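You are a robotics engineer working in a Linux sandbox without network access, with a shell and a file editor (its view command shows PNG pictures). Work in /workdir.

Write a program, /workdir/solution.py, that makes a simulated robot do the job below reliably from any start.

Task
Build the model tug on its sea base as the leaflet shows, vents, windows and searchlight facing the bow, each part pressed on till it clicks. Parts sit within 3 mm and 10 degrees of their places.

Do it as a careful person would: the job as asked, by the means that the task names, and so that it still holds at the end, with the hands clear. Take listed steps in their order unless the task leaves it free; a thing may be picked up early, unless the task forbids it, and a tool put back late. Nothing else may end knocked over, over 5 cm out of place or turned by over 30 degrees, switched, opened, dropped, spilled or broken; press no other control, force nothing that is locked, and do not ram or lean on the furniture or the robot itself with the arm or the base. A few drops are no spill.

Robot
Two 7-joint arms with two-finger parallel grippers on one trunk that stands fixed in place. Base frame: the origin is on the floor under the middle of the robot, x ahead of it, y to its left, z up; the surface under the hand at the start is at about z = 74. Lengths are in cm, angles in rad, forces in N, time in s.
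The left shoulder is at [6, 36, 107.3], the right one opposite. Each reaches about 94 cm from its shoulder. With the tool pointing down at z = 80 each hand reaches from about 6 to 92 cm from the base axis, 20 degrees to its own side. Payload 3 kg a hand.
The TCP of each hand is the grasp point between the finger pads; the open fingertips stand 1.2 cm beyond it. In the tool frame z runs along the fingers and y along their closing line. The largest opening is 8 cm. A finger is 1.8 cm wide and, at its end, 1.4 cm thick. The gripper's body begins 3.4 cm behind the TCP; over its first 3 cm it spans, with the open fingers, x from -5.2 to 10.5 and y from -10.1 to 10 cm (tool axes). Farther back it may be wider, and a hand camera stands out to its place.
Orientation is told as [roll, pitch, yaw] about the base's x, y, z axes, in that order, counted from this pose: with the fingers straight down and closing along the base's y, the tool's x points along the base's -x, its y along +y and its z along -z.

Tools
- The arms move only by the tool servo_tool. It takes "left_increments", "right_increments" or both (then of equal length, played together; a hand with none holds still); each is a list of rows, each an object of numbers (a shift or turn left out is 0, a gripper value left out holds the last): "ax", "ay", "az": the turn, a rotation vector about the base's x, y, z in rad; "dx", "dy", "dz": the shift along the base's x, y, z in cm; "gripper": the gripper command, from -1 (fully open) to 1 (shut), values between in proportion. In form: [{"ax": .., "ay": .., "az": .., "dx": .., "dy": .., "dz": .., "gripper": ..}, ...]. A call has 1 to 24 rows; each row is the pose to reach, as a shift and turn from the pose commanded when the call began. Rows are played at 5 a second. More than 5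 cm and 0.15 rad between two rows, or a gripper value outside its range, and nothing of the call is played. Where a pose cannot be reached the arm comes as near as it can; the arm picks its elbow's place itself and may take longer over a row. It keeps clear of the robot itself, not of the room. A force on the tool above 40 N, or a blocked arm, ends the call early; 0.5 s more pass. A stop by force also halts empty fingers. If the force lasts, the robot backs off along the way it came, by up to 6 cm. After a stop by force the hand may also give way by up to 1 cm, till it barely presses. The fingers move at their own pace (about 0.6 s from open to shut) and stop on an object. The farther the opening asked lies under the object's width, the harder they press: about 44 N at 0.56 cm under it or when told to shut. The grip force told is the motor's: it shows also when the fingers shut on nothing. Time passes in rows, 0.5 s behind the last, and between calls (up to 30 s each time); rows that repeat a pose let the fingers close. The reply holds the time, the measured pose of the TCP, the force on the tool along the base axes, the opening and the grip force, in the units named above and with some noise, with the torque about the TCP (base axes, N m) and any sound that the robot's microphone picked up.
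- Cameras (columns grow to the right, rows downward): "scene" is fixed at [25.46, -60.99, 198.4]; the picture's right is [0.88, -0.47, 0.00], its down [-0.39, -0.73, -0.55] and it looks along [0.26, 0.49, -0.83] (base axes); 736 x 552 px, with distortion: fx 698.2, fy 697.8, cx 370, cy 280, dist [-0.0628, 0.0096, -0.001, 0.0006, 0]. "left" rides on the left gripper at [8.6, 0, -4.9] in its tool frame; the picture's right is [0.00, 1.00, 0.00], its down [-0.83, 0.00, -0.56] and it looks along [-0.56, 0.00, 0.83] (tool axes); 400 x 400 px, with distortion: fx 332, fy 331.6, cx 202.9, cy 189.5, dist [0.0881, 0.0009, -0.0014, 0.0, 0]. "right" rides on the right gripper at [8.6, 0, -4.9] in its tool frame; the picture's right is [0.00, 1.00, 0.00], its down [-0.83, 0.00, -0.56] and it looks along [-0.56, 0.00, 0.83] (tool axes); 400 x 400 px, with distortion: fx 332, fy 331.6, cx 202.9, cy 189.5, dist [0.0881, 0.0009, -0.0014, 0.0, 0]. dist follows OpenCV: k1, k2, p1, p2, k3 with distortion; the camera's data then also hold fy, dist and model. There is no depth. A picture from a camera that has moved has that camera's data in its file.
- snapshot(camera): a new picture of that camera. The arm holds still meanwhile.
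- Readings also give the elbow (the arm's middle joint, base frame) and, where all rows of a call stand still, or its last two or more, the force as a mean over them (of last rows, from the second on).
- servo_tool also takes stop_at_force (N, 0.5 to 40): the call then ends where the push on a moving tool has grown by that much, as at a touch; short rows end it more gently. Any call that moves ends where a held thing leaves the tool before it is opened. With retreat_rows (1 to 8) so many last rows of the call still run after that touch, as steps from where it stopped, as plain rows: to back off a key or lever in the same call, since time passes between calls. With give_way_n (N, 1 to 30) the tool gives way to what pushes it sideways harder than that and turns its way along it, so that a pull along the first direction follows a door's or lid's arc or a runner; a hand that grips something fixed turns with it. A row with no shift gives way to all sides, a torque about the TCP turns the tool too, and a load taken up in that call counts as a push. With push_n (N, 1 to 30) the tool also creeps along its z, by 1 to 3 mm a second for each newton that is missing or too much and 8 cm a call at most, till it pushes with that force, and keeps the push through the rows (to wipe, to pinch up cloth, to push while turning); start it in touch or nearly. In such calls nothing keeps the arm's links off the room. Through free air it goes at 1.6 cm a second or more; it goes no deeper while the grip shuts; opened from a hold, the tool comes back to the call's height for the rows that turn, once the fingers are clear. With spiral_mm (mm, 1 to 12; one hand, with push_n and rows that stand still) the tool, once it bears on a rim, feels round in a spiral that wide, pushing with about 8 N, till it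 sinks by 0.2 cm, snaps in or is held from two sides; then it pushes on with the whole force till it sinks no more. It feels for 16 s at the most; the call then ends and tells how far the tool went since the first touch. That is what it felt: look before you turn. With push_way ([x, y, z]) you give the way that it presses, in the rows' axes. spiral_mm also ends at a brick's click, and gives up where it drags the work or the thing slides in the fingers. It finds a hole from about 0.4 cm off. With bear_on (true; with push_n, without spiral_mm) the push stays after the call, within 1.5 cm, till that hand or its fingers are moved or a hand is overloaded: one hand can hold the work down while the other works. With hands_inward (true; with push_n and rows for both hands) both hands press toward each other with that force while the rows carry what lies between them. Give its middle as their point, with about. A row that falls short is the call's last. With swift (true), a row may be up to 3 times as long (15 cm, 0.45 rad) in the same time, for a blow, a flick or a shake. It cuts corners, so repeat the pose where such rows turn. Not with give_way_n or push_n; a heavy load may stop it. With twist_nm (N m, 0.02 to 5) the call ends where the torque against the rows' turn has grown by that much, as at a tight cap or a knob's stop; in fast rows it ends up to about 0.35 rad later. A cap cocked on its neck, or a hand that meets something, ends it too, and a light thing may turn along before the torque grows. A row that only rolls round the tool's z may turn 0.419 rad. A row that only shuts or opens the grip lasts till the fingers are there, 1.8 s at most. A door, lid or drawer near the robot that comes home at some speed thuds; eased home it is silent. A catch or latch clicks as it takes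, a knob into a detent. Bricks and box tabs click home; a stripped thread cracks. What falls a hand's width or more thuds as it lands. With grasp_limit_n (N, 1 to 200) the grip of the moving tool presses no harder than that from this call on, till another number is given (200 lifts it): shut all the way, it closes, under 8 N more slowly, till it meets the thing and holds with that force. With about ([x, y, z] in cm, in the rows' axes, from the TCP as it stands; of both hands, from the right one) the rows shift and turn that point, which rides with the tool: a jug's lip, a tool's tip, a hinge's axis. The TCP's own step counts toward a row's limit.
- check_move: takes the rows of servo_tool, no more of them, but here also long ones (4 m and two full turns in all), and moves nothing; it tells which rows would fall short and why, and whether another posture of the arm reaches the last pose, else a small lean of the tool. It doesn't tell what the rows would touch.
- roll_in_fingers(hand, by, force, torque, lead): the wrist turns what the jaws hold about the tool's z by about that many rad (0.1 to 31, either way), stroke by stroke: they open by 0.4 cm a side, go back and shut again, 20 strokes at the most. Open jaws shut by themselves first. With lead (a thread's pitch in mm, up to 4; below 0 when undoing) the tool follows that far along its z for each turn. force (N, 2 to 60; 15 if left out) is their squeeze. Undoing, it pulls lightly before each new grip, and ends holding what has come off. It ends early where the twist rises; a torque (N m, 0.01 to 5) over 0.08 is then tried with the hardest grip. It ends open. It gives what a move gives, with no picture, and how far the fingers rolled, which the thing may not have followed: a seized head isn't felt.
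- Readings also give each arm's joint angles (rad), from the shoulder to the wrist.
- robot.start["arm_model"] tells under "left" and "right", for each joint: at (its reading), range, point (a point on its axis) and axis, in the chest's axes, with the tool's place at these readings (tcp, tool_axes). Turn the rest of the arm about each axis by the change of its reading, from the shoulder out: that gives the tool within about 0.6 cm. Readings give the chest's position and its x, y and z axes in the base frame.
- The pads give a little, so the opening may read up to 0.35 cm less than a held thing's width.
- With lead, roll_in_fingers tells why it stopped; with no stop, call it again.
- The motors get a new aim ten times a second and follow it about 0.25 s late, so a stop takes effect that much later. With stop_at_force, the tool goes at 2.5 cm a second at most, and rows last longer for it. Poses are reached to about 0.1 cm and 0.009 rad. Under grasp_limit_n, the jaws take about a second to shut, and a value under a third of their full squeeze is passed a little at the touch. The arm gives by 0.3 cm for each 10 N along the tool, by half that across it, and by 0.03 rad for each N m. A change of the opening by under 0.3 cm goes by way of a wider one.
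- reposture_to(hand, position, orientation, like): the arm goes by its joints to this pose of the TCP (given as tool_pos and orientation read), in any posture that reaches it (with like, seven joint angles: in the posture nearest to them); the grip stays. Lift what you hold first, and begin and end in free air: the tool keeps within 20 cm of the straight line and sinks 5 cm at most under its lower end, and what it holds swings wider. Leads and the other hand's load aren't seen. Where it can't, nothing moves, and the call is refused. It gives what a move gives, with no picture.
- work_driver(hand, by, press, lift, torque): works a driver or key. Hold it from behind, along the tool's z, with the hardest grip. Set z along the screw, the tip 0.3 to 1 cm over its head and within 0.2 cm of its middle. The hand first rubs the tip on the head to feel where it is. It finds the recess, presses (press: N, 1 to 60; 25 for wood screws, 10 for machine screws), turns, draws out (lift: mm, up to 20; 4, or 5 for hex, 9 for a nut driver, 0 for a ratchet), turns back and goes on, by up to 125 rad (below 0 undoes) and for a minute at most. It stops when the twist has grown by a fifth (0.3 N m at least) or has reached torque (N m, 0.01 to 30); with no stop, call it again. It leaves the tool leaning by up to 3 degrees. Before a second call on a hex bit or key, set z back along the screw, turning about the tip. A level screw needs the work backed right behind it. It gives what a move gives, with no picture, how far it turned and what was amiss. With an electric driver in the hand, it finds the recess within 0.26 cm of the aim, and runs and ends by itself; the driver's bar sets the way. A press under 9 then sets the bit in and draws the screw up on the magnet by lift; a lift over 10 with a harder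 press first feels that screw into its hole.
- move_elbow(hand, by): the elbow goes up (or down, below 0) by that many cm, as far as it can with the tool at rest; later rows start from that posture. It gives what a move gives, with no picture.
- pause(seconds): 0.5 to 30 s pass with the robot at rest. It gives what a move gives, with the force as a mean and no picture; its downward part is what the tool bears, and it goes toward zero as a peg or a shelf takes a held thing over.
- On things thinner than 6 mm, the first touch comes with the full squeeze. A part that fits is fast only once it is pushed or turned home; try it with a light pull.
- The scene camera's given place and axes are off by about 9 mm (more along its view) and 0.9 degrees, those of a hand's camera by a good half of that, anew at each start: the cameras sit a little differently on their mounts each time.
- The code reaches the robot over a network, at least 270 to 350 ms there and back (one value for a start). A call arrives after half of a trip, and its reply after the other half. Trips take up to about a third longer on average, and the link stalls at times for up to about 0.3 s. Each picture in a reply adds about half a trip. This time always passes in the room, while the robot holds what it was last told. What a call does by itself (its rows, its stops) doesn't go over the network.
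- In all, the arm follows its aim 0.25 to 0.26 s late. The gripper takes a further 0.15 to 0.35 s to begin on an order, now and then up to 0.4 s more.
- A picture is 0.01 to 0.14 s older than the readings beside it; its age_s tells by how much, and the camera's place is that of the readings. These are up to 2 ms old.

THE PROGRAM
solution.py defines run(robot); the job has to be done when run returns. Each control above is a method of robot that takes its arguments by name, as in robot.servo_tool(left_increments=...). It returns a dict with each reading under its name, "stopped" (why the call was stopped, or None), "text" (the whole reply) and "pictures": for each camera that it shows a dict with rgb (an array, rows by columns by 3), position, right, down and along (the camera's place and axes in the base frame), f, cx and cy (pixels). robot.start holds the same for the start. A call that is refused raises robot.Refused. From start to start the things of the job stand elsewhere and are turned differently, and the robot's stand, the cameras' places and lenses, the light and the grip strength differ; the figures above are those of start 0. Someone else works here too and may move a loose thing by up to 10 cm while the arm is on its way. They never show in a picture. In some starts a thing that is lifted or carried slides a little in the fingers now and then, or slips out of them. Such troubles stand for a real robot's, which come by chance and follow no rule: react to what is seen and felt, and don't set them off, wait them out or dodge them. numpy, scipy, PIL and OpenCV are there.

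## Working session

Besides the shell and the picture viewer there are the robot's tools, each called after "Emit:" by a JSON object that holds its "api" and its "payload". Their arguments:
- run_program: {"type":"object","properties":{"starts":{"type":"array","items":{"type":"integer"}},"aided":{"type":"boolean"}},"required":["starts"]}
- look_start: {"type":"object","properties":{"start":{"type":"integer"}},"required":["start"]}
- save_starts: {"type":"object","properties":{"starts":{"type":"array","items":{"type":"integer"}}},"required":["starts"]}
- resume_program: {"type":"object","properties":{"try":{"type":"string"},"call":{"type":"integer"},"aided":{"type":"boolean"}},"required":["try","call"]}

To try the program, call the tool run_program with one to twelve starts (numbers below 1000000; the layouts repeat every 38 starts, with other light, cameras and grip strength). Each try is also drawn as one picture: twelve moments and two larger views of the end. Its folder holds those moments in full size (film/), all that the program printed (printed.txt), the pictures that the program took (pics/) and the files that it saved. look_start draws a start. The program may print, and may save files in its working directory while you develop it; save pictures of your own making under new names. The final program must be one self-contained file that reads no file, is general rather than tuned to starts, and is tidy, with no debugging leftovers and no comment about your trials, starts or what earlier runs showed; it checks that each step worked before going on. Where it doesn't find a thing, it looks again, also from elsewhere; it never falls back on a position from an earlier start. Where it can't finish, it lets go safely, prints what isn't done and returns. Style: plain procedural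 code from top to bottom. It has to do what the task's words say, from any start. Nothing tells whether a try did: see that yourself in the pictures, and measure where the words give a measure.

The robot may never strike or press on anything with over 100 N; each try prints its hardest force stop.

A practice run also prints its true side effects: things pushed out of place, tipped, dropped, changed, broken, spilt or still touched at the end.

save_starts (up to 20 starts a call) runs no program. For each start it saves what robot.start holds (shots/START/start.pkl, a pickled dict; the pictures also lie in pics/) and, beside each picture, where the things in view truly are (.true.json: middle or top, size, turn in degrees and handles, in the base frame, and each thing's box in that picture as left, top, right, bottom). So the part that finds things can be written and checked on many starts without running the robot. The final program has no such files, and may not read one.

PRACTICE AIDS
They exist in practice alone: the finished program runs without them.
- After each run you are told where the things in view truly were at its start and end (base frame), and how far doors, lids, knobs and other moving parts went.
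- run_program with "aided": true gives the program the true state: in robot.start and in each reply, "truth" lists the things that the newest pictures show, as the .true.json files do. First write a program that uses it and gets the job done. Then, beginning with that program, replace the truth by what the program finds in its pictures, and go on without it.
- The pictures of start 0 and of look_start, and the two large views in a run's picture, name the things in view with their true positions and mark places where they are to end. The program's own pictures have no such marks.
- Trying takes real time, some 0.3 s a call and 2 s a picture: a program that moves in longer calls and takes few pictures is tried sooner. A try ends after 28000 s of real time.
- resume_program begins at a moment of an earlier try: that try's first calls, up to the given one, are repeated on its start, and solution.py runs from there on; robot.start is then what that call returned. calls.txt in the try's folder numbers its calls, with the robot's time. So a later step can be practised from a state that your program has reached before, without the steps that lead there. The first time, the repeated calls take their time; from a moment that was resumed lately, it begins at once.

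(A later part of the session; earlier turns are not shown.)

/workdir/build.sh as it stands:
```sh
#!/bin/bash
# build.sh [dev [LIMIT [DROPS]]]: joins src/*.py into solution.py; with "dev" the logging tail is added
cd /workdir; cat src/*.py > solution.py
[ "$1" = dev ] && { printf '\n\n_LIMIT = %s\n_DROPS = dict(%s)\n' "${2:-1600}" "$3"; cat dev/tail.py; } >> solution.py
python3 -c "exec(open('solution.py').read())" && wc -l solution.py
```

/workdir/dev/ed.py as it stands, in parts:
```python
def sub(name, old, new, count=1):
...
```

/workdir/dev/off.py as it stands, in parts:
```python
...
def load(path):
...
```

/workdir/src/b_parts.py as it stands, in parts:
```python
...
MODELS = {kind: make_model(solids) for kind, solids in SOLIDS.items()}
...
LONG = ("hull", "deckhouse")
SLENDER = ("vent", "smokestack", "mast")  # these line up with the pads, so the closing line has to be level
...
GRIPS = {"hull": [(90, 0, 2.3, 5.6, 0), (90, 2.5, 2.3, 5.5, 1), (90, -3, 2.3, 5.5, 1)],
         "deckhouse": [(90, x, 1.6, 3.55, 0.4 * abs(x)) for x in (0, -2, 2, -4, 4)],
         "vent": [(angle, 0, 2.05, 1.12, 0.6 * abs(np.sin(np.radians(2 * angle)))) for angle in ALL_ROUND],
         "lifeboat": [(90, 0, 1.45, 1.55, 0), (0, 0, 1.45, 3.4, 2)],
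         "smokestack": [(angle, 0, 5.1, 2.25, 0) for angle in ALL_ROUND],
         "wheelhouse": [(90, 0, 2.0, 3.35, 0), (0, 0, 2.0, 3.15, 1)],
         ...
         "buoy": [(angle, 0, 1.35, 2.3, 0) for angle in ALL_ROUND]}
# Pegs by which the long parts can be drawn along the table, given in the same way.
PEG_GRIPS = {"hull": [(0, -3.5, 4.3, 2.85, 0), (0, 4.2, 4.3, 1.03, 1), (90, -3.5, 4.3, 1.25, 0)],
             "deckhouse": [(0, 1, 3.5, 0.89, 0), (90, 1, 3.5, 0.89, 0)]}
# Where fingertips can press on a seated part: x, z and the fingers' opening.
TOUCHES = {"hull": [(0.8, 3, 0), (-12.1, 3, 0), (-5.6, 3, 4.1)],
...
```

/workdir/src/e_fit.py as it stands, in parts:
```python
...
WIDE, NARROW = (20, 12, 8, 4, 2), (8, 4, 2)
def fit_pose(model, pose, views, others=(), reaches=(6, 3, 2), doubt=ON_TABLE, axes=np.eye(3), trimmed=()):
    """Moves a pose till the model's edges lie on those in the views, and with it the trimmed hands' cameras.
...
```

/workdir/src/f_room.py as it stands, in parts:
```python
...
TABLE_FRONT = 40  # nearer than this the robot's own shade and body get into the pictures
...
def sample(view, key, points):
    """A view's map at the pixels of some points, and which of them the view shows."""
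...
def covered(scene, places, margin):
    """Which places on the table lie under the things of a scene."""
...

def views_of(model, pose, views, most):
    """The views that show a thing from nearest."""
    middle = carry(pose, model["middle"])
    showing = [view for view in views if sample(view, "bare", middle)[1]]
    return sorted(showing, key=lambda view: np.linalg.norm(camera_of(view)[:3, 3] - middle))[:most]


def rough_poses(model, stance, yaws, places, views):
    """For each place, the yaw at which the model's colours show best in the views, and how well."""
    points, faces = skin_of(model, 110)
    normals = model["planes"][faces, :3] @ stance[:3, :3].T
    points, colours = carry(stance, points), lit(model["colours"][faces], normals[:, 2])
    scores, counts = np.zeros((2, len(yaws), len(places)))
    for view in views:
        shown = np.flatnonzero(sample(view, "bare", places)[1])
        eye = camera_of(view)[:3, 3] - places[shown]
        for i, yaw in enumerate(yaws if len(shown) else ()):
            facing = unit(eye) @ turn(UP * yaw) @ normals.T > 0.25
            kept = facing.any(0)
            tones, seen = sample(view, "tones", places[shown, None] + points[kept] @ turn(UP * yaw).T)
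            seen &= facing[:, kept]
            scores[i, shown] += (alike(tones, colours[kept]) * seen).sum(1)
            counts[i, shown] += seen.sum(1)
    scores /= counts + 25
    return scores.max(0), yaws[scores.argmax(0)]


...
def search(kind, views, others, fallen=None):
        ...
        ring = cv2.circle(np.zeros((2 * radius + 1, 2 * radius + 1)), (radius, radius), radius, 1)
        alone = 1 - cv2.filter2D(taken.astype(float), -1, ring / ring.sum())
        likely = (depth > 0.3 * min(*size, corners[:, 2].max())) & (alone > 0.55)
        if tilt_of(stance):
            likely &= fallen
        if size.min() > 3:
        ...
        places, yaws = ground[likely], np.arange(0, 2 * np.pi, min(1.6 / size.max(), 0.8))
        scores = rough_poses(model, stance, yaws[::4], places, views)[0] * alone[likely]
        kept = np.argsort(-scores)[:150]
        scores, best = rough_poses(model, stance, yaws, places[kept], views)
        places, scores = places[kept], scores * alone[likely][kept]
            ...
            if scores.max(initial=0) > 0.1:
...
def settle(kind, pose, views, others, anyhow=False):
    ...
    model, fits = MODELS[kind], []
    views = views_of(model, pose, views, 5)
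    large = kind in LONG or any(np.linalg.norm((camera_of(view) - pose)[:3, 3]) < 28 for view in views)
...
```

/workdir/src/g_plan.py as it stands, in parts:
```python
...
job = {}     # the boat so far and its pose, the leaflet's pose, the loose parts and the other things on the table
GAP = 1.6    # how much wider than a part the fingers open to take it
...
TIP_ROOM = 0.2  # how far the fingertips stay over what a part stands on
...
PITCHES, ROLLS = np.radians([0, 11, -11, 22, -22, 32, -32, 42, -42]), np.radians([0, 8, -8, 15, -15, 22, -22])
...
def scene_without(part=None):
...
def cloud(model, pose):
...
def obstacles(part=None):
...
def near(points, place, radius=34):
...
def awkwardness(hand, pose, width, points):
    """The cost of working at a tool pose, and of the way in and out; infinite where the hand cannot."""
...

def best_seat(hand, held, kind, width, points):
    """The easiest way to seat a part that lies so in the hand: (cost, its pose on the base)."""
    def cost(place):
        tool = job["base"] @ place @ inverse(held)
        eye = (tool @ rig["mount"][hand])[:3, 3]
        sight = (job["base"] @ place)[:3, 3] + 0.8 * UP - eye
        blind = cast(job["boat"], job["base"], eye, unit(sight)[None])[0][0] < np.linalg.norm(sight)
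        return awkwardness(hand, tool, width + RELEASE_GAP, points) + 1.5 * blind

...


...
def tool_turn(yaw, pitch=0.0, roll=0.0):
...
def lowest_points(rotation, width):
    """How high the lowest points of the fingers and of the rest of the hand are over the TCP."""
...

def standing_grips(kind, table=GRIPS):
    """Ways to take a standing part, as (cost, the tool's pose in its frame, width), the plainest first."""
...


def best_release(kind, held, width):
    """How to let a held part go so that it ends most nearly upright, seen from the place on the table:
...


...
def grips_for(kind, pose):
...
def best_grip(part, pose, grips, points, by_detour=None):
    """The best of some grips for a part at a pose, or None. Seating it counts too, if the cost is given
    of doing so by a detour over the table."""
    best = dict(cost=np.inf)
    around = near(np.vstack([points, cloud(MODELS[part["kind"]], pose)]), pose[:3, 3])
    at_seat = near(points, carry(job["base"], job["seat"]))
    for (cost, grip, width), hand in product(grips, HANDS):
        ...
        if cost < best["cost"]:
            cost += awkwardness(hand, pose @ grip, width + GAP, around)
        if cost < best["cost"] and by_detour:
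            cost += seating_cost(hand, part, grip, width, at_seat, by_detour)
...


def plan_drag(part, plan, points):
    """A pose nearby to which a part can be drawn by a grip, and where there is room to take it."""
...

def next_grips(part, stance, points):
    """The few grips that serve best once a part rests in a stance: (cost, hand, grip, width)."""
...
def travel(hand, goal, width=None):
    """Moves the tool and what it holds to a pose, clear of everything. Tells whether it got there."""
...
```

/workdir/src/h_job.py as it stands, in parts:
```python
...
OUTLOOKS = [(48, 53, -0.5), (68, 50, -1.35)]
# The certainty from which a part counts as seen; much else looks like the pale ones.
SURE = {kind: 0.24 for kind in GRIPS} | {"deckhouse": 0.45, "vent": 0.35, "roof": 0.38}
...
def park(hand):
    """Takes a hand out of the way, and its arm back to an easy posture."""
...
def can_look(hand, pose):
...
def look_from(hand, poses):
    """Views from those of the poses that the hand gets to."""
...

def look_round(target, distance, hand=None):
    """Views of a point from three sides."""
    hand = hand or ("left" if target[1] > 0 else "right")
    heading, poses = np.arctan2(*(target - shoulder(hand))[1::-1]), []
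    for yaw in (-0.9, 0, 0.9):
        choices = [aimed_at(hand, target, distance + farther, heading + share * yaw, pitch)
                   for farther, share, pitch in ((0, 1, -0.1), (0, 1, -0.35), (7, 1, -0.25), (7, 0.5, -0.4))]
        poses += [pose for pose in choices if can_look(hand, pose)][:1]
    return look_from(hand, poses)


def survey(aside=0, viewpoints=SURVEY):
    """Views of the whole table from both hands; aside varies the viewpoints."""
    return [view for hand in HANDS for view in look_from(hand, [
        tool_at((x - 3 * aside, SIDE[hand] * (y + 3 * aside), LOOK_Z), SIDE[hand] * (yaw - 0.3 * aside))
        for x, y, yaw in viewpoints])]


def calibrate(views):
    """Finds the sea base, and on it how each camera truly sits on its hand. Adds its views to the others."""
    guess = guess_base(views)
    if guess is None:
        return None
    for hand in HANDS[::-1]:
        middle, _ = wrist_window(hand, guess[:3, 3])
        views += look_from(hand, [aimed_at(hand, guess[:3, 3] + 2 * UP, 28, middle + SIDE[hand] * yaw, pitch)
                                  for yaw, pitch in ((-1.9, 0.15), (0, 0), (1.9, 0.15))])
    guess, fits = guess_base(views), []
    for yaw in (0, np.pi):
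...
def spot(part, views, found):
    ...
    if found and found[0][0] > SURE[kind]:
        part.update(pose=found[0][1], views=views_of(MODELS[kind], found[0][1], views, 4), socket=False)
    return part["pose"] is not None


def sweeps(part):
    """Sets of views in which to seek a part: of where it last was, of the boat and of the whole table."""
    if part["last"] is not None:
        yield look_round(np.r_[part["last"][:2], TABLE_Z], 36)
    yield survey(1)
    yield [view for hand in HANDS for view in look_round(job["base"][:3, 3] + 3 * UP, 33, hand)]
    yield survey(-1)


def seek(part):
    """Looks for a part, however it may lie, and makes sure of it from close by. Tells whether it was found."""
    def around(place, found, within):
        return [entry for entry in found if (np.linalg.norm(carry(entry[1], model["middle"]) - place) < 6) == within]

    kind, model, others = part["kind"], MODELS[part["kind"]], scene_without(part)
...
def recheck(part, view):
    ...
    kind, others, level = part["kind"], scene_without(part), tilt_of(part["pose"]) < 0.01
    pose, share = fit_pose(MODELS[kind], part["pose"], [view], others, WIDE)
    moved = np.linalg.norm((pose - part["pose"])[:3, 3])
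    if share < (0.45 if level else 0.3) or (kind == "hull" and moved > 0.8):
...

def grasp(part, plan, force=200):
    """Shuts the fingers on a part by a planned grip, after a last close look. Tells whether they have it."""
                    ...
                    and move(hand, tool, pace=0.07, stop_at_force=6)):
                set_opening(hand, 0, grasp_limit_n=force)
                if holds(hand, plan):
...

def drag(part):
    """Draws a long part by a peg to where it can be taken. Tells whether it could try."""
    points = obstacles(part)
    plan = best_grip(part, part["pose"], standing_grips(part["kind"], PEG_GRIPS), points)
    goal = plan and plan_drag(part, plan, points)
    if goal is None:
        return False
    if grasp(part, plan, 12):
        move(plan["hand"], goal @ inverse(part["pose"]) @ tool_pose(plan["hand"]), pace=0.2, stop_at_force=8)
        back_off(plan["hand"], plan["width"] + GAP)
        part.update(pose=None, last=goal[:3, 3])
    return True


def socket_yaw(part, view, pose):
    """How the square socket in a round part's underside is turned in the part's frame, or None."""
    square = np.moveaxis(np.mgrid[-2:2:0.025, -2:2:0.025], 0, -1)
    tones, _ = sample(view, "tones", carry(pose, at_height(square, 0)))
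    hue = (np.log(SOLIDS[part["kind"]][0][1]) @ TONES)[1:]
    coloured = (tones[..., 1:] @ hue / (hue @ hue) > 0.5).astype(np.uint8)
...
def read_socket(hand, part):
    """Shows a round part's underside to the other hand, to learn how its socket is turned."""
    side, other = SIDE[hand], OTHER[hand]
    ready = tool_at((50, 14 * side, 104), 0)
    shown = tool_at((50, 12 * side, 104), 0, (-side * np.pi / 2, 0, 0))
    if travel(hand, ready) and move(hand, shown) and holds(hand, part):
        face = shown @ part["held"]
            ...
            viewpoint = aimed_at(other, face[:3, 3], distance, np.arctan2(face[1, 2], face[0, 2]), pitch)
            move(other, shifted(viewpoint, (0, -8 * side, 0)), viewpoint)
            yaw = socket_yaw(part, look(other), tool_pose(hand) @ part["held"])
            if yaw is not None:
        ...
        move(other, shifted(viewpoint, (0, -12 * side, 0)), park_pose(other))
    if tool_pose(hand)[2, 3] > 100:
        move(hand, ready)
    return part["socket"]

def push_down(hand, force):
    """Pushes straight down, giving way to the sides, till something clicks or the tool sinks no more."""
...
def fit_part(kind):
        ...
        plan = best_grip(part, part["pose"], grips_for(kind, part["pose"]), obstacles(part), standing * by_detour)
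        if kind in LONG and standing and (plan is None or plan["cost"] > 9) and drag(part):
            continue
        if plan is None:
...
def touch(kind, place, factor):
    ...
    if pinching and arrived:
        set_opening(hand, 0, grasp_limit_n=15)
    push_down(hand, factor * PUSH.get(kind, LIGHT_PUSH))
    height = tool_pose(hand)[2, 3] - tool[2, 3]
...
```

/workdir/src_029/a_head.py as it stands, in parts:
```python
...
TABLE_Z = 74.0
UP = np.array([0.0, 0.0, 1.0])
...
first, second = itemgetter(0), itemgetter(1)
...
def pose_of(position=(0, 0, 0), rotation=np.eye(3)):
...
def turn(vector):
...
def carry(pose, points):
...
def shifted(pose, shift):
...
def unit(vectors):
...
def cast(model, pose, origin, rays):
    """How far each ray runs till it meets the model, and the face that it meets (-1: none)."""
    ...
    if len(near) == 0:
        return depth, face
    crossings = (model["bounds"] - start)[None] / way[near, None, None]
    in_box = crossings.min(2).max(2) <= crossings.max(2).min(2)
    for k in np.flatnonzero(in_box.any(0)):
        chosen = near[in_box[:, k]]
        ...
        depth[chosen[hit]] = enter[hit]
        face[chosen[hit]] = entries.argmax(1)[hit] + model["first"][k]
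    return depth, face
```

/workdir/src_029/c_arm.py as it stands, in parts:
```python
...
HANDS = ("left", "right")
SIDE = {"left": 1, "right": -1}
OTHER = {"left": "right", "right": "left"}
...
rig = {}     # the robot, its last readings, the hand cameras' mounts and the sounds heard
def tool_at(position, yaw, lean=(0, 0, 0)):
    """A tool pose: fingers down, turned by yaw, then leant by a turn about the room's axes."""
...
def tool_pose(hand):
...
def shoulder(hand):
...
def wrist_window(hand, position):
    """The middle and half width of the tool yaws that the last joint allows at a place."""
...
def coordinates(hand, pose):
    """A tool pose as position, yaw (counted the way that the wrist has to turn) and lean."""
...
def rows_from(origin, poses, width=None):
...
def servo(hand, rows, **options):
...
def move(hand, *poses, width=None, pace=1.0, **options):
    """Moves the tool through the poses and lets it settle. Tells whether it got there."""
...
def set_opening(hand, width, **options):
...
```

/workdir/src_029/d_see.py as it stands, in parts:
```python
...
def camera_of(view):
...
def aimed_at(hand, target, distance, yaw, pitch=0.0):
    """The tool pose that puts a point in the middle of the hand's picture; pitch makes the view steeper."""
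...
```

```bash
cd /workdir; ls shots shots/0 dev; cat dev/sum.sh dev/tr.sh dev/off.py dev/ed.py; python3 - <<'E'
import json,glob,numpy as np
for s in range(20):
    T={}
    for f in glob.glob(f'shots/{s}/**/*.true.json',recursive=True):
        d=json.load(open(f)); 
        for t in (d if isinstance(d,list) else d.get('things',[])):
            T[(t['name'],tuple(np.round(t.get('centre',t.get('top',[0,0,0])),0)))]=t
    out=[]
    for (n,c),t in T.items():
        if 'base' in n: b=(c,t.get('yaw'))
    far=sorted([(min(np.linalg.norm(np.array(c)-(6,36*k,107.3)) for k in (1,-1)),n,c[:2]) for (n,c),t in T.items() if n in ('model hull','deckhouse','wheelhouse','wheelhouse roof','cowl vent','model smokestack','lifeboat','model winch','model mast','model buoy')])
    print(s,[int(x) for x in b[0][:2]],b[1],[(round(d),n[-5:]) for d,n,c in far[-4:]])
E
```

```text
dev:
cal0.py
cal13_left.npy
cal13_right.npy
crops.py
e1.py
e2.py
e3.py
e4.py
e5.py
e6.py
ed.py
explib.py
fit.pkl
fitm.py
kin0.py
mk.py
o.png
off.py
ortho.py
overview.py
picks.pkl
pmodels.py
s1.py
sheet.py
sum.sh
t0.py
t1.py
t10.py
t11.py
t12.py
t13.py
t14.py
t15.py
t16.py
t17.py
t18.py
t2.py
t20.py
t21.py
t22.py
t23.py
t24.py
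t25.py
t26.py
t27.py
t28.py
t29.py
t3.py
t30.py
t31.py
t32.py
t33.py
t4.py
t5.py
t6.py
t7.py
t8.py
t9.py
tail.py
tr.sh
x1.py
x_drag.py
xh.py

shots:
0
1
10
11
12
13
14
15
16
17
18
19
2
3
4
5
6
7
8
9

shots/0:
pics
start.pkl
#!/bin/bash
# sum.sh RUN: one line per part: time, grasps, pushes, touches, put-downs, seeks, pops
for d in runs/$1_start*; do echo "## $d $(tail -2 $d/printed.txt | tr '\n' ' ' | cut -c1-120)"; awk '
/=========== /{if(k)out(); k=$NF; t0=$2; g=p=to=pd=s=po=f=0} {t=$2>0?$2+0:t}
/ grasp \[/{g++} /push_down ->/{p++} /touch ->/{to++} / put_down /{pd++} / seek [a-z]/{s++} /heard:.*pop/{po++} /FAILED|short|above 40|blocked/{f++}
function out(){printf "%s %ds g%d p%d", substr(k,1,5), t-t0, g, p; if(to)printf " t%d",to; if(pd)printf " D%d",pd; if(s)printf " S%d",s; if(po)printf " POP%d",po; if(f)printf " F%d",f; printf " | "}
END{out(); print ""}' <(grep -v "^ *File\|^    [a-z]\|Error" $d/trace.txt); done
#!/bin/bash
# tr.sh RUN FROM_PATTERN COUNT : compact trace
awk -v p="$2" 'index($0,p){f=1} f' runs/$1/trace.txt | sed -e 's/  */ /g' -e "s/'push_n': //; s/ 0* *\]/]/g; s/\[ /[/g; s/the commanded pose is now the measured one//g; s/stopped in row [0-9]* ([a-z]* hand): //g; s/refit_//; s/ -> / /; s/ \[\]$//" | cut -c1-${4:-150} | head -${3:-30}
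import pickle,sys,glob,time,os
import numpy as np
np.set_printoptions(precision=3,suppress=True,linewidth=170)
sys.path.insert(0,'/workdir/dev')
from sheet import sheet
for f in sorted(glob.glob('/workdir/src/*.py')): exec(compile(open(f).read(),f,'exec'))
KIND={'model sea base':'base','model hull':'hull','deckhouse':'deckhouse','wheelhouse':'wheelhouse','wheelhouse roof':'roof','cowl vent':'vent','model smokestack':'smokestack','lifeboat':'lifeboat','model winch':'winch','model mast':'mast','model buoy':'buoy'}
def load(path):
    D=pickle.load(open(path,'rb'))
    rig.update(start=D['start'],mount=D['mount'],trim=D.get('trim') or {h:np.eye(4) for h in HANDS},reading=dict(D['start']),heard=[],table={},pose={})
    T={}
    for v in D['log']:
        for t in v.get('truth') or []:
            if t['name'] in KIND and not any(k==KIND[t['name']] and np.hypot(*(p[:2,3]-t['centre'][:2]))<1 for k,p in T.values()):
                T[len(T)]=(KIND[t['name']],upright(*t['centre'][:2],74,np.radians(t['yaw'])))
    return D['log'],list(T.values())
def flip(im): return np.ascontiguousarray(im[::-1,::-1])
def overlay(v,scene,w=None,at=None,sc=2,others=()):
    im=cv2.resize(np.clip(v['rgb']*1.2,0,255).astype(np.uint8),None,fx=sc,fy=sc,interpolation=cv2.INTER_CUBIC)
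    for m,p in scene:
        px=visible_edges(m,p,v,others,2)[1]
        for u in ((px+0.5)*sc-0.5).round().astype(int): im[u[1],u[0]]=(0,255,0)
    if w:
        c=(project(v,at)*sc).clip(w*sc,(400-w)*sc).astype(int); im=im[c[1]-w*sc:c[1]+w*sc,c[0]-w*sc:c[0]+w*sc]
    return flip(im)

def restore(path,n):
    """Sets job/rig to the state at view n of a log."""
    D=pickle.load(open(path,'rb')); st=D['log'][n]['state']
    job.update(base=st['base'],leaflet=st['leaflet'],loose=[dict(p,views=[],failed=p.get('failed',[])) for p in st['loose']],others=D['others'],bare=D['bare'],foreign=D.get('foreign'),tightest=4,hand=D['log'][n]['hand'],seat=STEPS[0][2])
    set_built(st.get('parts',[]))
def sub(name, old, new, count=1):
    path=f'/workdir/{name}' if '/' in name else f'/workdir/src/{name}.py'; s=open(path).read()
    assert s.count(old)==count, (name, s.count(old), old[:60])
    open(path,'w').write(s.replace(old,new))
0 [69, -40] -60.0 [(84, ' vent'), (85, ' hull'), (88, 'stack'), (91, ' buoy')]
1 [70, -49] -125.0 [(78, 'house'), (78, 'winch'), (80, 'eboat'), (83, ' hull')]
2 [70, -44] -125.0 [(79, 'stack'), (80, 'winch'), (83, ' buoy'), (83, ' hull')]
3 [69, -54] -110.0 [(83, ' hull'), (84, ' buoy'), (86, 'house'), (89, 'eboat')]
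4 [64, -46] -60.0 [(78, 'winch'), (82, ' buoy'), (83, ' hull'), (91, ' mast')]
5 [75, -34] -125.0 [(81, 'house'), (83, 'winch'), (85, ' hull'), (86, ' mast')]
6 [76, -39] -65.0 [(73, ' vent'), (80, ' hull'), (82, 'winch'), (82, ' buoy')]
7 [64, -46] -60.0 [(72, 'winch'), (82, ' hull'), (83, ' buoy'), (86, ' vent')]
8 [75, -39] -125.0 [(85, ' buoy'), (87, 'winch'), (89, 'house'), (89, ' hull')]
9 [76, -34] -65.0 [(73, 'winch'), (80, ' buoy'), (80, ' mast'), (84, ' hull')]
10 [64, -46] -60.0 [(76, ' roof'), (79, 'stack'), (84, ' hull'), (85, ' vent')]
11 [76, -39] -65.0 [(68, ' vent'), (74, 'house'), (82, 'stack'), (84, ' hull')]
12 [76, -34] -65.0 [(72, ' vent'), (77, 'winch'), (83, ' hull'), (83, 'house')]
13 [76, -39] -65.0 [(78, 'house'), (80, ' mast'), (85, ' hull'), (86, ' buoy')]
14 [82, -29] -65.0 [(78, ' roof'), (84, ' hull'), (85, 'winch'), (89, 'house')]
15 [76, -34] -65.0 [(80, ' vent'), (82, ' vent'), (82, ' hull'), (86, ' mast')]
16 [70, -34] -125.0 [(71, ' vent'), (79, 'house'), (79, 'house'), (83, ' hull')]
17 [75, -34] -125.0 [(82, 'stack'), (84, ' hull'), (84, 'eboat'), (87, ' roof')]
18 [64, -36] -60.0 [(77, ' vent'), (78, 'house'), (80, 'eboat'), (82, ' hull')]
19 [69, -39] -110.0 [(81, ' buoy'), (82, 'stack'), (85, ' vent'), (88, ' hull')]
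```

```bash
cd /workdir && python3 - <<'E'
import json,glob,numpy as np
for s in range(20):
    T={}
    for f in glob.glob(f'shots/{s}/**/*.true.json',recursive=True):
        d=json.load(open(f)); 
        for t in (d if isinstance(d,list) else d.get('things',[])):
            T[t['name']]=t
    b=T['model sea base']; print(s,np.round(b['centre'][:2]),b['yaw'],end=' | ')
print(); print([(n,np.round(t.get('centre',t.get('top'))).tolist()) for n,t in T.items()])
E
ls runs/035_start3 runs/035_start3/film | head -30; grep -n "buoy" -A12 runs/035_start3/trace.txt | sed -n '/=== buoy/,$p' | cut -c1-220 | head -30
```

```text
0 [59.  7.] -13.0 | 1 [ 49. -12.] -89.0 | 2 [62. -2.] -90.0 | 3 [67. -9.] -87.0 | 4 [54. -2.] -60.0 | 5 [55.  4.] 5.0 | 6 [50.  4.] 147.0 | 7 [50. -1.] 171.0 | 8 [68.  6.] -90.0 | 9 [62.  9.] -90.0 | 10 [62.  3.] -87.0 | 11 [62.  3.] -90.0 | 12 [49.  3.] -7.0 | 13 [55.  5.] -164.0 | 14 [58. 15.] -9.0 | 15 [62. 12.] -94.0 | 16 [62.  7.] -84.0 | 17 [52.  8.] 19.0 | 18 [52. 13.] 79.0 | 19 [57.  7.] -171.0 | 
[('model sea base', [57.0, 7.0, 76.0]), ('model hull', [81.0, 1.0, 76.0]), ('deckhouse', [71.0, 38.0, 76.0]), ('wheelhouse', [62.0, 24.0, 76.0]), ('wheelhouse roof', [48.0, 35.0, 75.0]), ('cowl vent', [85.0, -27.0, 76.0]), ('model smokestack', [81.0, -24.0, 77.0]), ('lifeboat', [59.0, -7.0, 75.0]), ('model winch', [72.0, -21.0, 75.0]), ('model mast', [48.0, -20.0, 79.0]), ('model buoy', [79.0, 22.0, 76.0]), ('pointer knob', [61.0, -47.0, 75.0]), ('small green-based valve', [69.0, -39.0, 78.0]), ('red speaker capsule', [54.0, 50.0, 75.0])]
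runs/035_start3:
calls.txt
film
film.png
log.pkl
pics
printed.txt
solution.py
trace.txt

runs/035_start3/film:
00_0s.png
01_41s.png
02_65s.png
03_139s.png
04_182s.png
05_260s.png
06_327s.png
07_465s.png
08_580s.png
09_800s.png
10_940s.png
11_1074s.png
145:314   820 fit_part =========== buoy
146-314   820  grasp [77.92  7.11 74.  ] y-119.6 t0.0 left cost 6.4 w2.30 [77.92  7.11 75.65] y-15 l[ -6. -21.]
147-319   840   recheck -> True #63 share 0.99 cert 0.42 [77.92  7.15 74.  ] y-119.6 t0.0 | err [ 0.02  0.05 -0.01] y-26.6 tilt 0
148-323   849  refit_held -> #64 share 0.93 w2.15 [0.6  0.1  1.62] | err [0.02 0.09 0.03] y-26.3 tilt 0
149-329   866  socket_yaw -> #65 28.5
150-331   874     > servo l {} [49.93, 13.88, 104.01] F [-0.6, -0.5, 0.0] w 0.0 stopped in row 14 (left hand): the held thing left the tool; the commanded pose is now the measured one ['heard: thud, thud, thud', 'stopped
151-331   874  move -> short left [ 50.  14. 104.] y0 l[0. 0.] at [ 49.93  13.88 104.01] y0 l[-3. -0.] q [-0.34 -0.2   0.77  2.32  0.23  0.96  0.3 ]
152:333   878  seek buoy
153:340   892   search -> buoy 0.07[52. 35. 74.]t0 0.00[54. 34. 74.]t0
154:369   951   search -> buoy 0.05[52. 35. 74.]t0
155:387   995   search -> buoy 
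156:418  1062   search -> buoy 0.05[52. 35. 74.]t0 0.05[55. 35. 74.]t0 0.05[53. 33. 74.]t0
157-418  1062  seek -> None 
158-418  1062 fit_part -> False
```

```bash
cd /workdir && cat > dev/t34.py <<'E'
exec(open('/workdir/dev/off.py').read())
log,T=load('runs/035_start3/log.pkl')
for h in HANDS: print(h, np.array(rig['start']['arm_model'][h]['range']).round(2).tolist())
for r in (0,3,4,6,9,10):
    D=pickle.load(open(f'runs/035_start{r}/log.pkl','rb'))
    for v in D['log']:
        if v['tag']=='read_socket': print(r,v['hand'],coordinates(v['hand'],v['tool']).round(2),np.array(v['q']))
E
OPENBLAS_NUM_THREADS=1 python3 dev/t34.py; cat dev/kin0.py | head -40
```

```text
left [[-2.86, 2.86], [-1.73, 1.73], [-2.86, 2.86], [0.1, 3.04], [-2.86, 2.86], [-0.58, 3.12], [-3.65, 2.08]]
right [[-2.86, 2.86], [-1.73, 1.73], [-2.86, 2.86], [0.1, 3.04], [-2.86, 2.86], [-0.58, 3.12], [-3.65, 2.08]]
0 left [ 52.2   -0.11 108.36  -1.76  -0.95   0.18  -0.  ] [ 0.908  0.045 -0.464  2.145  1.183  1.061 -2.005]
0 right [ 46.42   3.72 108.5    1.19   0.9   -0.36   0.  ] [ 2.133 -0.539 -1.283  2.546  0.449 -0.164 -1.028]
3 left [ 50.03   0.17 108.5   -1.57  -0.97   0.    -0.  ] [ 0.131 -0.082  0.38   2.293  1.318  0.867 -1.955]
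3 right [ 46.49   3.47 108.45   1.19   0.9   -0.36  -0.  ] [ 1.588 -0.192 -0.737  2.372  1.621  0.192 -1.916]
4 left [ 50.02   0.27 108.54  -1.57  -0.97   0.01  -0.  ] [ 0.452 -0.08   0.063  2.297  1.288  0.85  -1.937]
4 right [ 46.82   3.88 108.56   1.18   0.9   -0.37  -0.  ] [ 0.473 -0.133  0.326  2.363  1.676  0.344 -1.876]
6 left [ 49.88   0.06 108.53  -1.57  -0.97  -0.     0.  ] [ 0.691 -0.082 -0.162  2.302  1.29   0.822 -1.946]
6 right [ 46.76   3.94 108.25   1.18   0.9   -0.36   0.  ] [ 0.756 -0.124  0.054  2.363  1.689  0.316 -1.908]
9 left [ 50.07   0.08 107.94  -1.57  -0.97  -0.     0.  ] [-0.452 -0.12   0.946  2.295  1.374  0.918 -1.983]
9 right [ 46.71   3.88 108.74   1.18   0.9   -0.36  -0.  ] [ 2.129 -0.531 -1.328  2.546  0.208 -0.15  -0.812]
10 left [ 50.03   0.31 108.41  -1.57  -0.97  -0.    -0.  ] [ 0.309 -0.082  0.208  2.299  1.307  0.848 -1.95 ]
10 right [ 47.02   3.59 108.1    1.19   0.9   -0.36  -0.  ] [ 0.394 -0.133  0.393  2.365  1.698  0.361 -1.904]
import pickle,numpy as np
np.set_printoptions(precision=2,suppress=True,linewidth=160)
exec(open('src/a_head.py').read())
st=pickle.load(open('shots/13/start.pkl','rb'))
def fk(h,q):
    a=st['arm_model'][h]; R=np.eye(3); t=np.zeros(3)
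    for j in range(7):
        ax=R@a['axis'][j]; p=R@a['point'][j]+t; s=turn(ax*(q[j]-a['at'][j])); R=s@R; t=s@(t-p)+p
    return R@a['tcp']+t+st['chest position'], R@np.array(a['tool_axes']).T
L=pickle.load(open('runs/005_start13/log.pkl','rb'))+pickle.load(open('runs/008_start13/log.pkl','rb'))
for l in L[::9]+[l for l in L if 'hull' in l['tag'] or 'buoy' in l['tag']][:12]:
    h=l['cam']; s=l['state']; q=np.array(s[h+'_joint angles']); p,R=fk(h,q)
    print(h[0],np.array(s[h+'_tool_pos']).round(0),np.array(s[h+'_orientation']),q,p-s[h+'_tool_pos'])
```

```bash
cd /workdir && grep -l "plan_drag" runs/*/trace.txt; grep -h -B3 -A6 "plan_drag" runs/03[0-5]*/trace.txt | cut -c1-200 | head -50; cat dev/t28.py dev/t29.py; cat runs/036_start*/printed.txt | head -60
```

```text
runs/019_start16/trace.txt
runs/029_start16/trace.txt
exec(open('/workdir/dev/off.py').read())
def T_(h,p): c=coordinates(h,p); return f"{h[0]} y{np.degrees(c[3]):.0f} l{np.degrees(c[4:6]).round(0)}".replace('  ',' ')
for s in sys.argv[1:]:
    path=f'runs/{s}/log.pkl'; log,T=load(path); restore(path,[i for i,v in enumerate(log) if v['tag'] in('fit_part','grasp','calibrate_closely')][-1 if 'start3' in s and '029' in s else 6])
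    print('##',s,job['base'][:2,3],np.degrees(yaw_of(job['base'])).round())
    out=[]
    for name,kind,seat in STEPS:
        job['seat']=seat
        part=[p for p in job['loose'] if p['kind']==kind][0]; t=time.time(); part.setdefault('baffled',0)
        for job["tightest"] in (4, 6, 8, 10):
            by_detour = REGRIP + next_grips(dict(part, socket=True), np.eye(4), obstacles(part))[0][0]
            if by_detour < HOPELESS: break
        plan=None if part['pose'] is None else best_grip(part,part['pose'],grips_for(kind,part['pose']),obstacles(part),by_detour)
        place=upright(*seat,0); set_built([*job['built'],(kind,place)]); job['loose']=[p for p in job['loose'] if p is not part]
        out.append(f"{kind[:4]} {by_detour-REGRIP:.1f}/"+(f"{plan['cost']:.1f}" if plan else 'None' if part['pose'] is not None else '?'))
        if kind in('roof','buoy'):
            miss=[k for k,p in job['built'] if plan_touch(k,p,PINCH if k=='wheelhouse' else TOUCHES[k]) is None]
            out.append(f"untouchable {miss}")
    print(' | '.join(out))
exec(open('/workdir/dev/off.py').read())
path=f'runs/{sys.argv[1]}/log.pkl'; log,T=load(path); kind=sys.argv[2]
restore(path,int(sys.argv[3]))
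for part in [p for p in job['loose'] if p['kind']==kind]:
    print(part['pose'][:3,3],np.degrees(yaw_of(part['pose'])))
    pts=obstacles(part); around=near(np.vstack([pts,cloud(MODELS[kind],part['pose'])]),part['pose'][:3,3])
    rows=[]
    for (c,g,w),h in product(grips_for(kind,part['pose']),HANDS):
        t=part['pose']@g; a=awkwardness(h,t,w+GAP,around)
        if a<np.inf:
            shifts=(0*UP,-3*t[:3,2],3*UP,9*UP-4*t[:3,2])
            sp=min(reach_to_spare(h,shifted(t,s)) for s in shifts)
            ap,ab=np.min([clearances(h,shifted(t,s),hand_boxes(w+GAP),around) for s in shifts],axis=0)
            rows.append((round(a+c,1),round(c,1),h,round(sp,1),np.degrees(coordinates(h,t)[3:6]).round(),ap.round(1),ab[6:].min().round(1)))
    for r in sorted(rows,key=first)[:3]: print(*r)
hull no
hull p0.5 went 1.5 dz -0.0 tilt 0 F[0.4, 1.2, 3.2]
deckh p0 went 3.0 dz 0.0 tilt 0 F[0.5, 0.5, 3.1]
deckh p0.5 went 2.6 dz 0.1 tilt 0 F[0.1, -1.9, 3.7]
roof p0 went 2.3 dz -0.0 tilt 0 F[-1.2, 0.8, 2.0]
roof p0.5 went 2.2 dz 0.0 tilt 0 F[-0.2, 0.6, 0.1]
wheel p0 went 3.0 dz 0.0 tilt 0 F[0.5, 0.2, 1.4]
wheel p0.5 went 2.0 dz -0.0 tilt 0 F[-0.4, 0.4, -0.6]
winch p0 went 1.8 dz -0.0 tilt 0 F[0.7, 1.2, 1.9]
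winch p0.5 went 1.0 dz 0.0 tilt 0 F[0.6, -0.1, 0.3]
lifeb p0 went 2.8 dz 0.0 tilt 0 F[-0.2, -0.4, 1.2]
lifeb p0.5 went 3.0 dz 0.0 tilt 0 F[0.0, 0.7, 1.0]
vent p0 went 1.5 dz -0.3 tilt 91 F[0.6, -0.4, 0.4]
smoke p0 went 1.1 dz 0.2 tilt 0 F[-0.4, 0.4, 3.3]
smoke p0.5 went 0.8 dz 0.3 tilt 0 F[-0.5, -0.2, 1.6]
buoy no
buoy p0.5 went 2.6 dz 0.0 tilt 0 F[-0.4, -0.3, 0.3]
Not done: hull, deckhouse, port vent, starboard vent, lifeboat, smokestack, wheelhouse, roof, mast, winch, buoy
heard 0 snap 0 pop
```

```bash
cd /workdir && rm -rf src_035 && cp -r src src_035 && cat > /tmp/e1.py <<'E'
exec(open('/workdir/dev/ed.py').read())
import re
def cut(name, start, end, new):
    path=f'/workdir/src/{name}.py'; s=open(path).read(); i=s.index(start); j=s.index(end,i)
    open(path,'w').write(s[:i]+new+s[j:])
cut('b_parts','# Pegs by which the long parts','# Where fingertips can press','')
cut('g_plan','def standing_grips','def best_release','''def standing_grips(kind):
    """Ways to take a standing part, as (cost, the tool's pose in its frame, width), the plainest first."""
    grips = []
    rolls = ROLLS[:1] if kind in SLENDER else ROLLS
    for (angle, x, z, width, dislike), side, pitch, roll in product(GRIPS[kind], (90, -90), PITCHES, rolls):
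        rotation = tool_turn(np.radians(angle + side), pitch, roll)
        fingers, body = z + lowest_points(rotation, width + GAP)
        raised = max(0, TIP_ROOM - fingers)
        if raised < (0.8 if width > 3.5 else 0.5) and body + raised > 0.4:
            cost = dislike + 2 * abs(pitch) + (4 if kind == "hull" else 12) * abs(roll)
            grips.append((cost, pose_of((x, 0, z + raised), rotation), width))
    return sorted(grips, key=first)


''')
cut('g_plan','def plan_drag','def next_grips','''def drag_ways(part, points):
    """The free ways along which a part can be drawn, first those after which it is easiest to take."""
    start, ways = part["pose"], []
    skin, grips = cloud(MODELS[part["kind"]], start), grips_for(part["kind"], start)[:40]
    tree = cKDTree(points[points[:, 2] > skin[:, 2].min() + 0.3])
    present = tree.query(skin)[0].min()
    for distance, heading in product((4, 7), np.arange(12) * np.pi / 6):
        way = distance * turn(UP * heading)[:, 0]
        rooms = [tree.query(skin + share * way)[0].min() for share in (0.25, 0.5, 0.75, 1)]
        end = shifted(start, way)
        if min(rooms) > min(1.0, present - 0.2) and end[0, 3] > TABLE_FRONT + 4:
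            taking = best_grip(part, end, grips, points) or dict(cost=20 + 0.5 * end[0, 3])
            ways.append((taking["cost"] + 0.05 * distance - 0.3 * min(rooms[-1], 4), way))
    return [way for _, way in sorted(ways, key=first)]


def plan_drag(part, points):
    """How shut fingertips can bear on a part and draw it to a better place: (hand, its pose, the way), or None."""
    model, touches = MODELS[part["kind"]], []
    skin, around = cloud(model, part["pose"]), near(points, part["pose"][:3, 3])
    for share in (0, -0.4, 0.4, -0.8, 0.8) if part["kind"] in LONG else (0,):
        place = carry(part["pose"], model["balance"] + (share * model["high"][0], 0, 0))
        place[2] = near(skin, place, 1.2)[:, 2].max()
        for hand, yaw, pitch in product(HANDS, np.arange(12) * np.pi / 6, (0, 0.4, -0.4, 0.75, -0.75)):
            rotation = tool_turn(yaw, pitch)
            tool = pose_of(place - rotation @ (-0.8 * np.sign(rotation[2, 0].round(2)), 0, 1.2), rotation)
            cost = awkwardness(hand, shifted(tool, 0.3 * UP), 0, around) + abs(pitch) + 3 * abs(share)
            touches += [(cost, hand, tool)] * (cost < np.inf)
    for way, (cost, hand, tool) in product(drag_ways(part, points), sorted(touches, key=first)[:12]):
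        if all(awkwardness(hand, shifted(tool, 0.3 * UP + share * way), 0, around) < cost + 2 for share in (0.5, 1)):
            return hand, tool, way
    return None


''')
cut('h_job','def drag(part)','def socket_yaw','''def drag(part):
    """Draws a part with the fingertips to where it can be taken. Tells whether it could try."""
    plan = plan_drag(part, obstacles(part))
    if plan is None:
        return False
    hand, tool, way = plan
    job["hand"] = hand
    if not (park(OTHER[hand]) and travel(hand, shifted(tool, 3 * UP), 0)):
        return False
    move(hand, shifted(tool, 0.3 * UP), pace=0.08, stop_at_force=2)
    push_down(hand, 2)
    rows = rows_from(np.eye(4), [pose_of(share * way) for share in np.linspace(0.05, 1, 20)])
    servo(hand, rows, push_n=2, push_way=[0, 0, -1], stop_at_force=6)
    part.update(pose=None, last=tool_pose(hand)[:3, 3], failed=[])
    move(hand, shifted(tool_pose(hand), 4 * UP), pace=0.3)
    return True


''')
sub('h_job','''    """Shows a round part's underside to the other hand, to learn how its socket is turned."""
    side, other = SIDE[hand], OTHER[hand]
    ready = tool_at((50, 14 * side, 104), 0)
    shown = tool_at((50, 12 * side, 104), 0, (-side * np.pi / 2, 0, 0))
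''','''    """Shows a round part's underside to the other hand, beside the boat, to learn how its socket is turned."""
    side, other, boat = SIDE[hand], OTHER[hand], cKDTree(cloud(job["boat"], job["base"])[:, :2])
    x, y = max(product((60, 57, 63), (12 * side, 20 * side, 28 * side)), key=lambda at: min(boat.query(at)[0], 9))
    ready, shown = tool_at((x, y, 102), 0), tool_at((x, y, 102), 0, (-side * np.pi / 2, 0, 0))
''')
sub('h_job','''            move(other, shifted(viewpoint, (0, -8 * side, 0)), viewpoint)
''','''            move(other, shifted(viewpoint, (0, -8 * side, 0)), viewpoint, width=8)
''')
sub('h_job','''    if tool_pose(hand)[2, 3] > 100:
        move(hand, ready)
''','''    if tool_pose(hand)[2, 3] > 100 and tool_pose(hand)[2, 2] > -0.5:
        move(hand, ready)
''')
sub('h_job','''        set_opening(hand, 0, grasp_limit_n=15)
''','''        servo(hand, rows_from(np.eye(4), [np.eye(4)] * 8, 0), grasp_limit_n=15, give_way_n=1)
''')
sub('h_job','def grasp(part, plan, force=200):','def grasp(part, plan):')
sub('h_job','set_opening(hand, 0, grasp_limit_n=force)','set_opening(hand, 0, grasp_limit_n=200)')
sub('h_job','''        if kind in LONG and standing and (plan is None or plan["cost"] > 9) and drag(part):
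''','''        if (plan is None or plan["cost"] > (9 if kind in LONG and standing else 20) or len(part["failed"]) > 2) \\
                and drag(part):
''')
E
python3 /tmp/e1.py && grep -n "grasp_limit\|stop_at_force" src/h_job.py | cut -c1-140
```

```text
242:            if (move(hand, tool @ pose_of((0, 0, -0.8)), stop_at_force=6)
243:                    and move(hand, tool, pace=0.07, stop_at_force=6)):
244:                set_opening(hand, 0, grasp_limit_n=200)
277:    move(hand, shifted(tool, 0.3 * UP), pace=0.08, stop_at_force=2)
280:    servo(hand, rows, push_n=2, push_way=[0, 0, -1], stop_at_force=6)
355:            move(hand, shifted(tool, UP * (max(0, slid - fall) + 0.3 * (fall < 0.1))), pace=0.1, stop_at_force=3)
362:    move(hand, shifted(tool_pose(hand), UP * (TABLE_Z - tool_pose(hand)[2, 3]) * holds(hand, part)), stop_at_force=2)
409:            move(hand, over(0.28, shift, twist), pace=0.01, give_way_n=1, stop_at_force=3)
429:        if not (holds(hand, part) and move(hand, over(clear, shift, twist), pace=0.15, stop_at_force=4)):
503:    arrived = move(hand, tool if pinching else shifted(tool, 0.45 * UP), pace=0.08, stop_at_force=2)
505:        servo(hand, rows_from(np.eye(4), [np.eye(4)] * 8, 0), grasp_limit_n=15, give_way_n=1)
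```

```bash
cd /workdir && cat > /tmp/e2.py <<'E'
exec(open('/workdir/dev/ed.py').read())
def cut(name, start, end, new):
    path=f'/workdir/src/{name}.py'; s=open(path).read(); i=s.index(start); j=s.index(end,i)
    open(path,'w').write(s[:i]+new+s[j:])
sub('a_head','''    return depth, face


''' if False else '''        face[chosen[hit]] = entries.argmax(1)[hit] + model["first"][k]
    return depth, face
''','''        face[chosen[hit]] = entries.argmax(1)[hit] + model["first"][k]
    return depth, face


def in_sight(model, pose, eye, points):
    """Which of some points the model does not hide from an eye."""
    ways = np.reshape(points, (-1, 3)) - eye
    return cast(model, pose, eye, unit(ways))[0] > np.linalg.norm(ways, axis=1)
''')
cut('f_room','def views_of','def rough_poses','''def views_of(model, pose, views, boat):
    """The views that show a thing past the boat, the nearest first."""
    middle = carry(pose, model["middle"])
    showing = [view for view in views
               if sample(view, "bare", middle)[1] and in_sight(*boat, camera_of(view)[:3, 3], middle + 0.5 * UP)[0]]
    return sorted(showing, key=lambda view: np.linalg.norm(camera_of(view)[:3, 3] - middle))


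''')
sub('f_room','def rough_poses(model, stance, yaws, places, views):','def rough_poses(model, stance, yaws, places, views, boat):')
sub('f_room','''        shown = np.flatnonzero(sample(view, "bare", places)[1])
        eye = camera_of(view)[:3, 3] - places[shown]
''','''        eye = camera_of(view)[:3, 3]
        shown = np.flatnonzero(sample(view, "bare", places)[1] & in_sight(*boat, eye, places + UP))
''')
sub('f_room','facing = unit(eye) @ turn','facing = unit(eye - places[shown]) @ turn')
sub('f_room','rough_poses(model, stance, yaws[::4], places, views)[0]','rough_poses(model, stance, yaws[::4], places, views, others[0])[0]')
sub('f_room','rough_poses(model, stance, yaws, places[kept], views)','rough_poses(model, stance, yaws, places[kept], views, others[0])')
sub('f_room','views = views_of(model, pose, views, 5)','views = views_of(model, pose, views, others[0])[:5]')
sub('g_plan','''def best_seat(hand''','''def can_see(hand, tool, point):
    """Whether the boat leaves a point in sight of a hand's camera."""
    return in_sight(job["boat"], job["base"], (tool @ rig["mount"][hand])[:3, 3], point)[0]


def best_seat(hand''')
sub('g_plan','''        eye = (tool @ rig["mount"][hand])[:3, 3]
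        sight = (job["base"] @ place)[:3, 3] + 0.8 * UP - eye
        blind = cast(job["boat"], job["base"], eye, unit(sight)[None])[0][0] < np.linalg.norm(sight)
''','''        blind = not can_see(hand, tool, (job["base"] @ place)[:3, 3] + 0.8 * UP)
''')
sub('g_plan','''            cost += awkwardness(hand, pose @ grip, width + GAP, around)
''','''            blind = not can_see(hand, pose @ grip @ pose_of((0, 0, -4)), carry(pose, model["middle"]) + 0.5 * UP)
            cost += awkwardness(hand, pose @ grip, width + GAP, around) + 1.5 * blind
''')
sub('g_plan','''    best = dict(cost=np.inf)
    around = near(np.vstack([points, cloud(MODELS[part["kind"]], pose)]), pose[:3, 3])
''','''    model, best = MODELS[part["kind"]], dict(cost=np.inf)
    around = near(np.vstack([points, cloud(model, pose)]), pose[:3, 3])
''')
cut('h_job','def look_round','def survey','''def look_round(target, distance, hand=None):
    """Views of a point from three sides: from the robot's side, unless the boat hides it from there."""
    hand = hand or ("left" if target[1] > 0 else "right")
    heading, choices, chosen = np.arctan2(*(target - shoulder(hand))[1::-1]), [], []
    for yaw, (cost, farther, pitch) in product(np.arange(-6, 7) * 0.45, SLANTS):
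        pose = aimed_at(hand, target, distance + farther, heading + yaw, pitch)
        if can_look(hand, pose):
            choices.append((yaw, cost + 4 * (not can_see(hand, pose, target + 0.3 * UP)), pose))
    for wish in (0, -0.9, 0.9):
        if choices:
            chosen.append(min(choices, key=lambda choice: choice[1] + abs(choice[0] - wish)))
            choices = [choice for choice in choices if abs(choice[0] - chosen[-1][0]) > 0.2]
    return look_from(hand, [pose for _, _, pose in sorted(chosen, key=first)])


def look_down_on_boat(distance, pitch):
    """Steep views of the boat from all round."""
    target = job["base"][:3, 3] + 2 * UP
    return [view for hand in HANDS[::-1] for view in look_from(hand, [
        aimed_at(hand, target, distance, wrist_window(hand, target)[0] + SIDE[hand] * yaw, pitch * share)
        for yaw, share in ((-1.9, 1), (0, 0), (1.9, 1))])]


''')
sub('h_job','''# The certainty from which''','''# Ways to look at a point: their cost, how much farther off the camera is, and how much steeper than usual it looks.
SLANTS = [(0, 0, -0.1), (0.1, 0, -0.35), (0.2, 7, -0.25), (0.3, 7, -0.4), (0.4, 0, 0.2), (0.6, 3, 0.45)]
# The certainty from which''')
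sub('h_job','''    for hand in HANDS[::-1]:
        middle, _ = wrist_window(hand, guess[:3, 3])
        views += look_from(hand, [aimed_at(hand, guess[:3, 3] + 2 * UP, 28, middle + SIDE[hand] * yaw, pitch)
                                  for yaw, pitch in ((-1.9, 0.15), (0, 0), (1.9, 0.15))])
''','''    views += look_down_on(guess[:3, 3] + 2 * UP, 28, (0.15, 0, 0.15))
''')
cut('h_job','def look_down_on_boat','def survey','''def look_down_on(target, distance, pitches):
    """Views of a point from all round, three from each hand."""
    return [view for hand in HANDS[::-1] for view in look_from(hand, [
        aimed_at(hand, target, distance, wrist_window(hand, target)[0] + SIDE[hand] * yaw, pitch)
        for yaw, pitch in zip((-1.9, 0, 1.9), pitches)])]


''')
sub('h_job','''        part.update(pose=found[0][1], views=views_of(MODELS[kind], found[0][1], views, 4), socket=False)
''','''        part.update(pose=found[0][1], socket=False,
                    views=views_of(MODELS[kind], found[0][1], views, (job["boat"], job["base"]))[:4])
''')
cut('h_job','def sweeps','def seek','''def sweeps(part):
    """Sets of views in which to seek a part: of where it last was, of the boat and of the whole table."""
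    last, middle = part["last"], job["base"][:3, 3] + 3 * UP
    on_boat = last is not None and covered(scene_without()[:1], last[None, :2], 2)[0]
    if on_boat:
        yield look_down_on(middle, 31, (0.25, 0.25, 0.25))
    if last is not None:
        yield look_round(np.r_[last[:2], TABLE_Z], 36)
    yield survey(1)
    yield look_down_on(middle, 34, (0.4, 0.1, 0.4) if on_boat else (0.25, 0.25, 0.25))
    yield survey(-1)


''')
sub('h_job','''    pose, share = fit_pose(MODELS[kind], part["pose"], [view], others, WIDE)
    moved =''','''    if not views_of(MODELS[kind], part["pose"], [view], others[0]):
        return True
    pose, share = fit_pose(MODELS[kind], part["pose"], [view], others, WIDE)
    moved =''')
E
python3 /tmp/e2.py && ./build.sh && cat dev/t33.py
```

```text
1737 solution.py
exec(open('/workdir/dev/off.py').read())
for path in [f'runs/{a}/log.pkl' for a in sys.argv[1:]]:
    log,T=load(path); n=[i for i,v in enumerate(log) if v['tag']=='calibrate_closely'][0]; restore(path,n)
    T=[(k,p) for k,p in T]
    views=[read_table(v) for v in log[:n] if not v.get('outer')]
    job['loose']=[loose_part(k) for _,k,_ in STEPS]; out=[]
    for part in sorted(job["loose"], key=lambda part: -MODELS[part["kind"]]["radius"]):
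        k=part['kind']; f=search(k,views,scene_without(part)); spot(part,views,f)
        e=min([np.linalg.norm((carry(f[0][1],MODELS[k]['middle'])[:2]-p[:2,3])) for kk,p in T if kk==k] or [9]) if f else 9
        out.append(f"{k[:3]} {f[0][0] if f else 0:.2f}"+(f" E{e:.1f}" if e>0.4 else ''))
    print(path[5:-8],' '.join(out))
```

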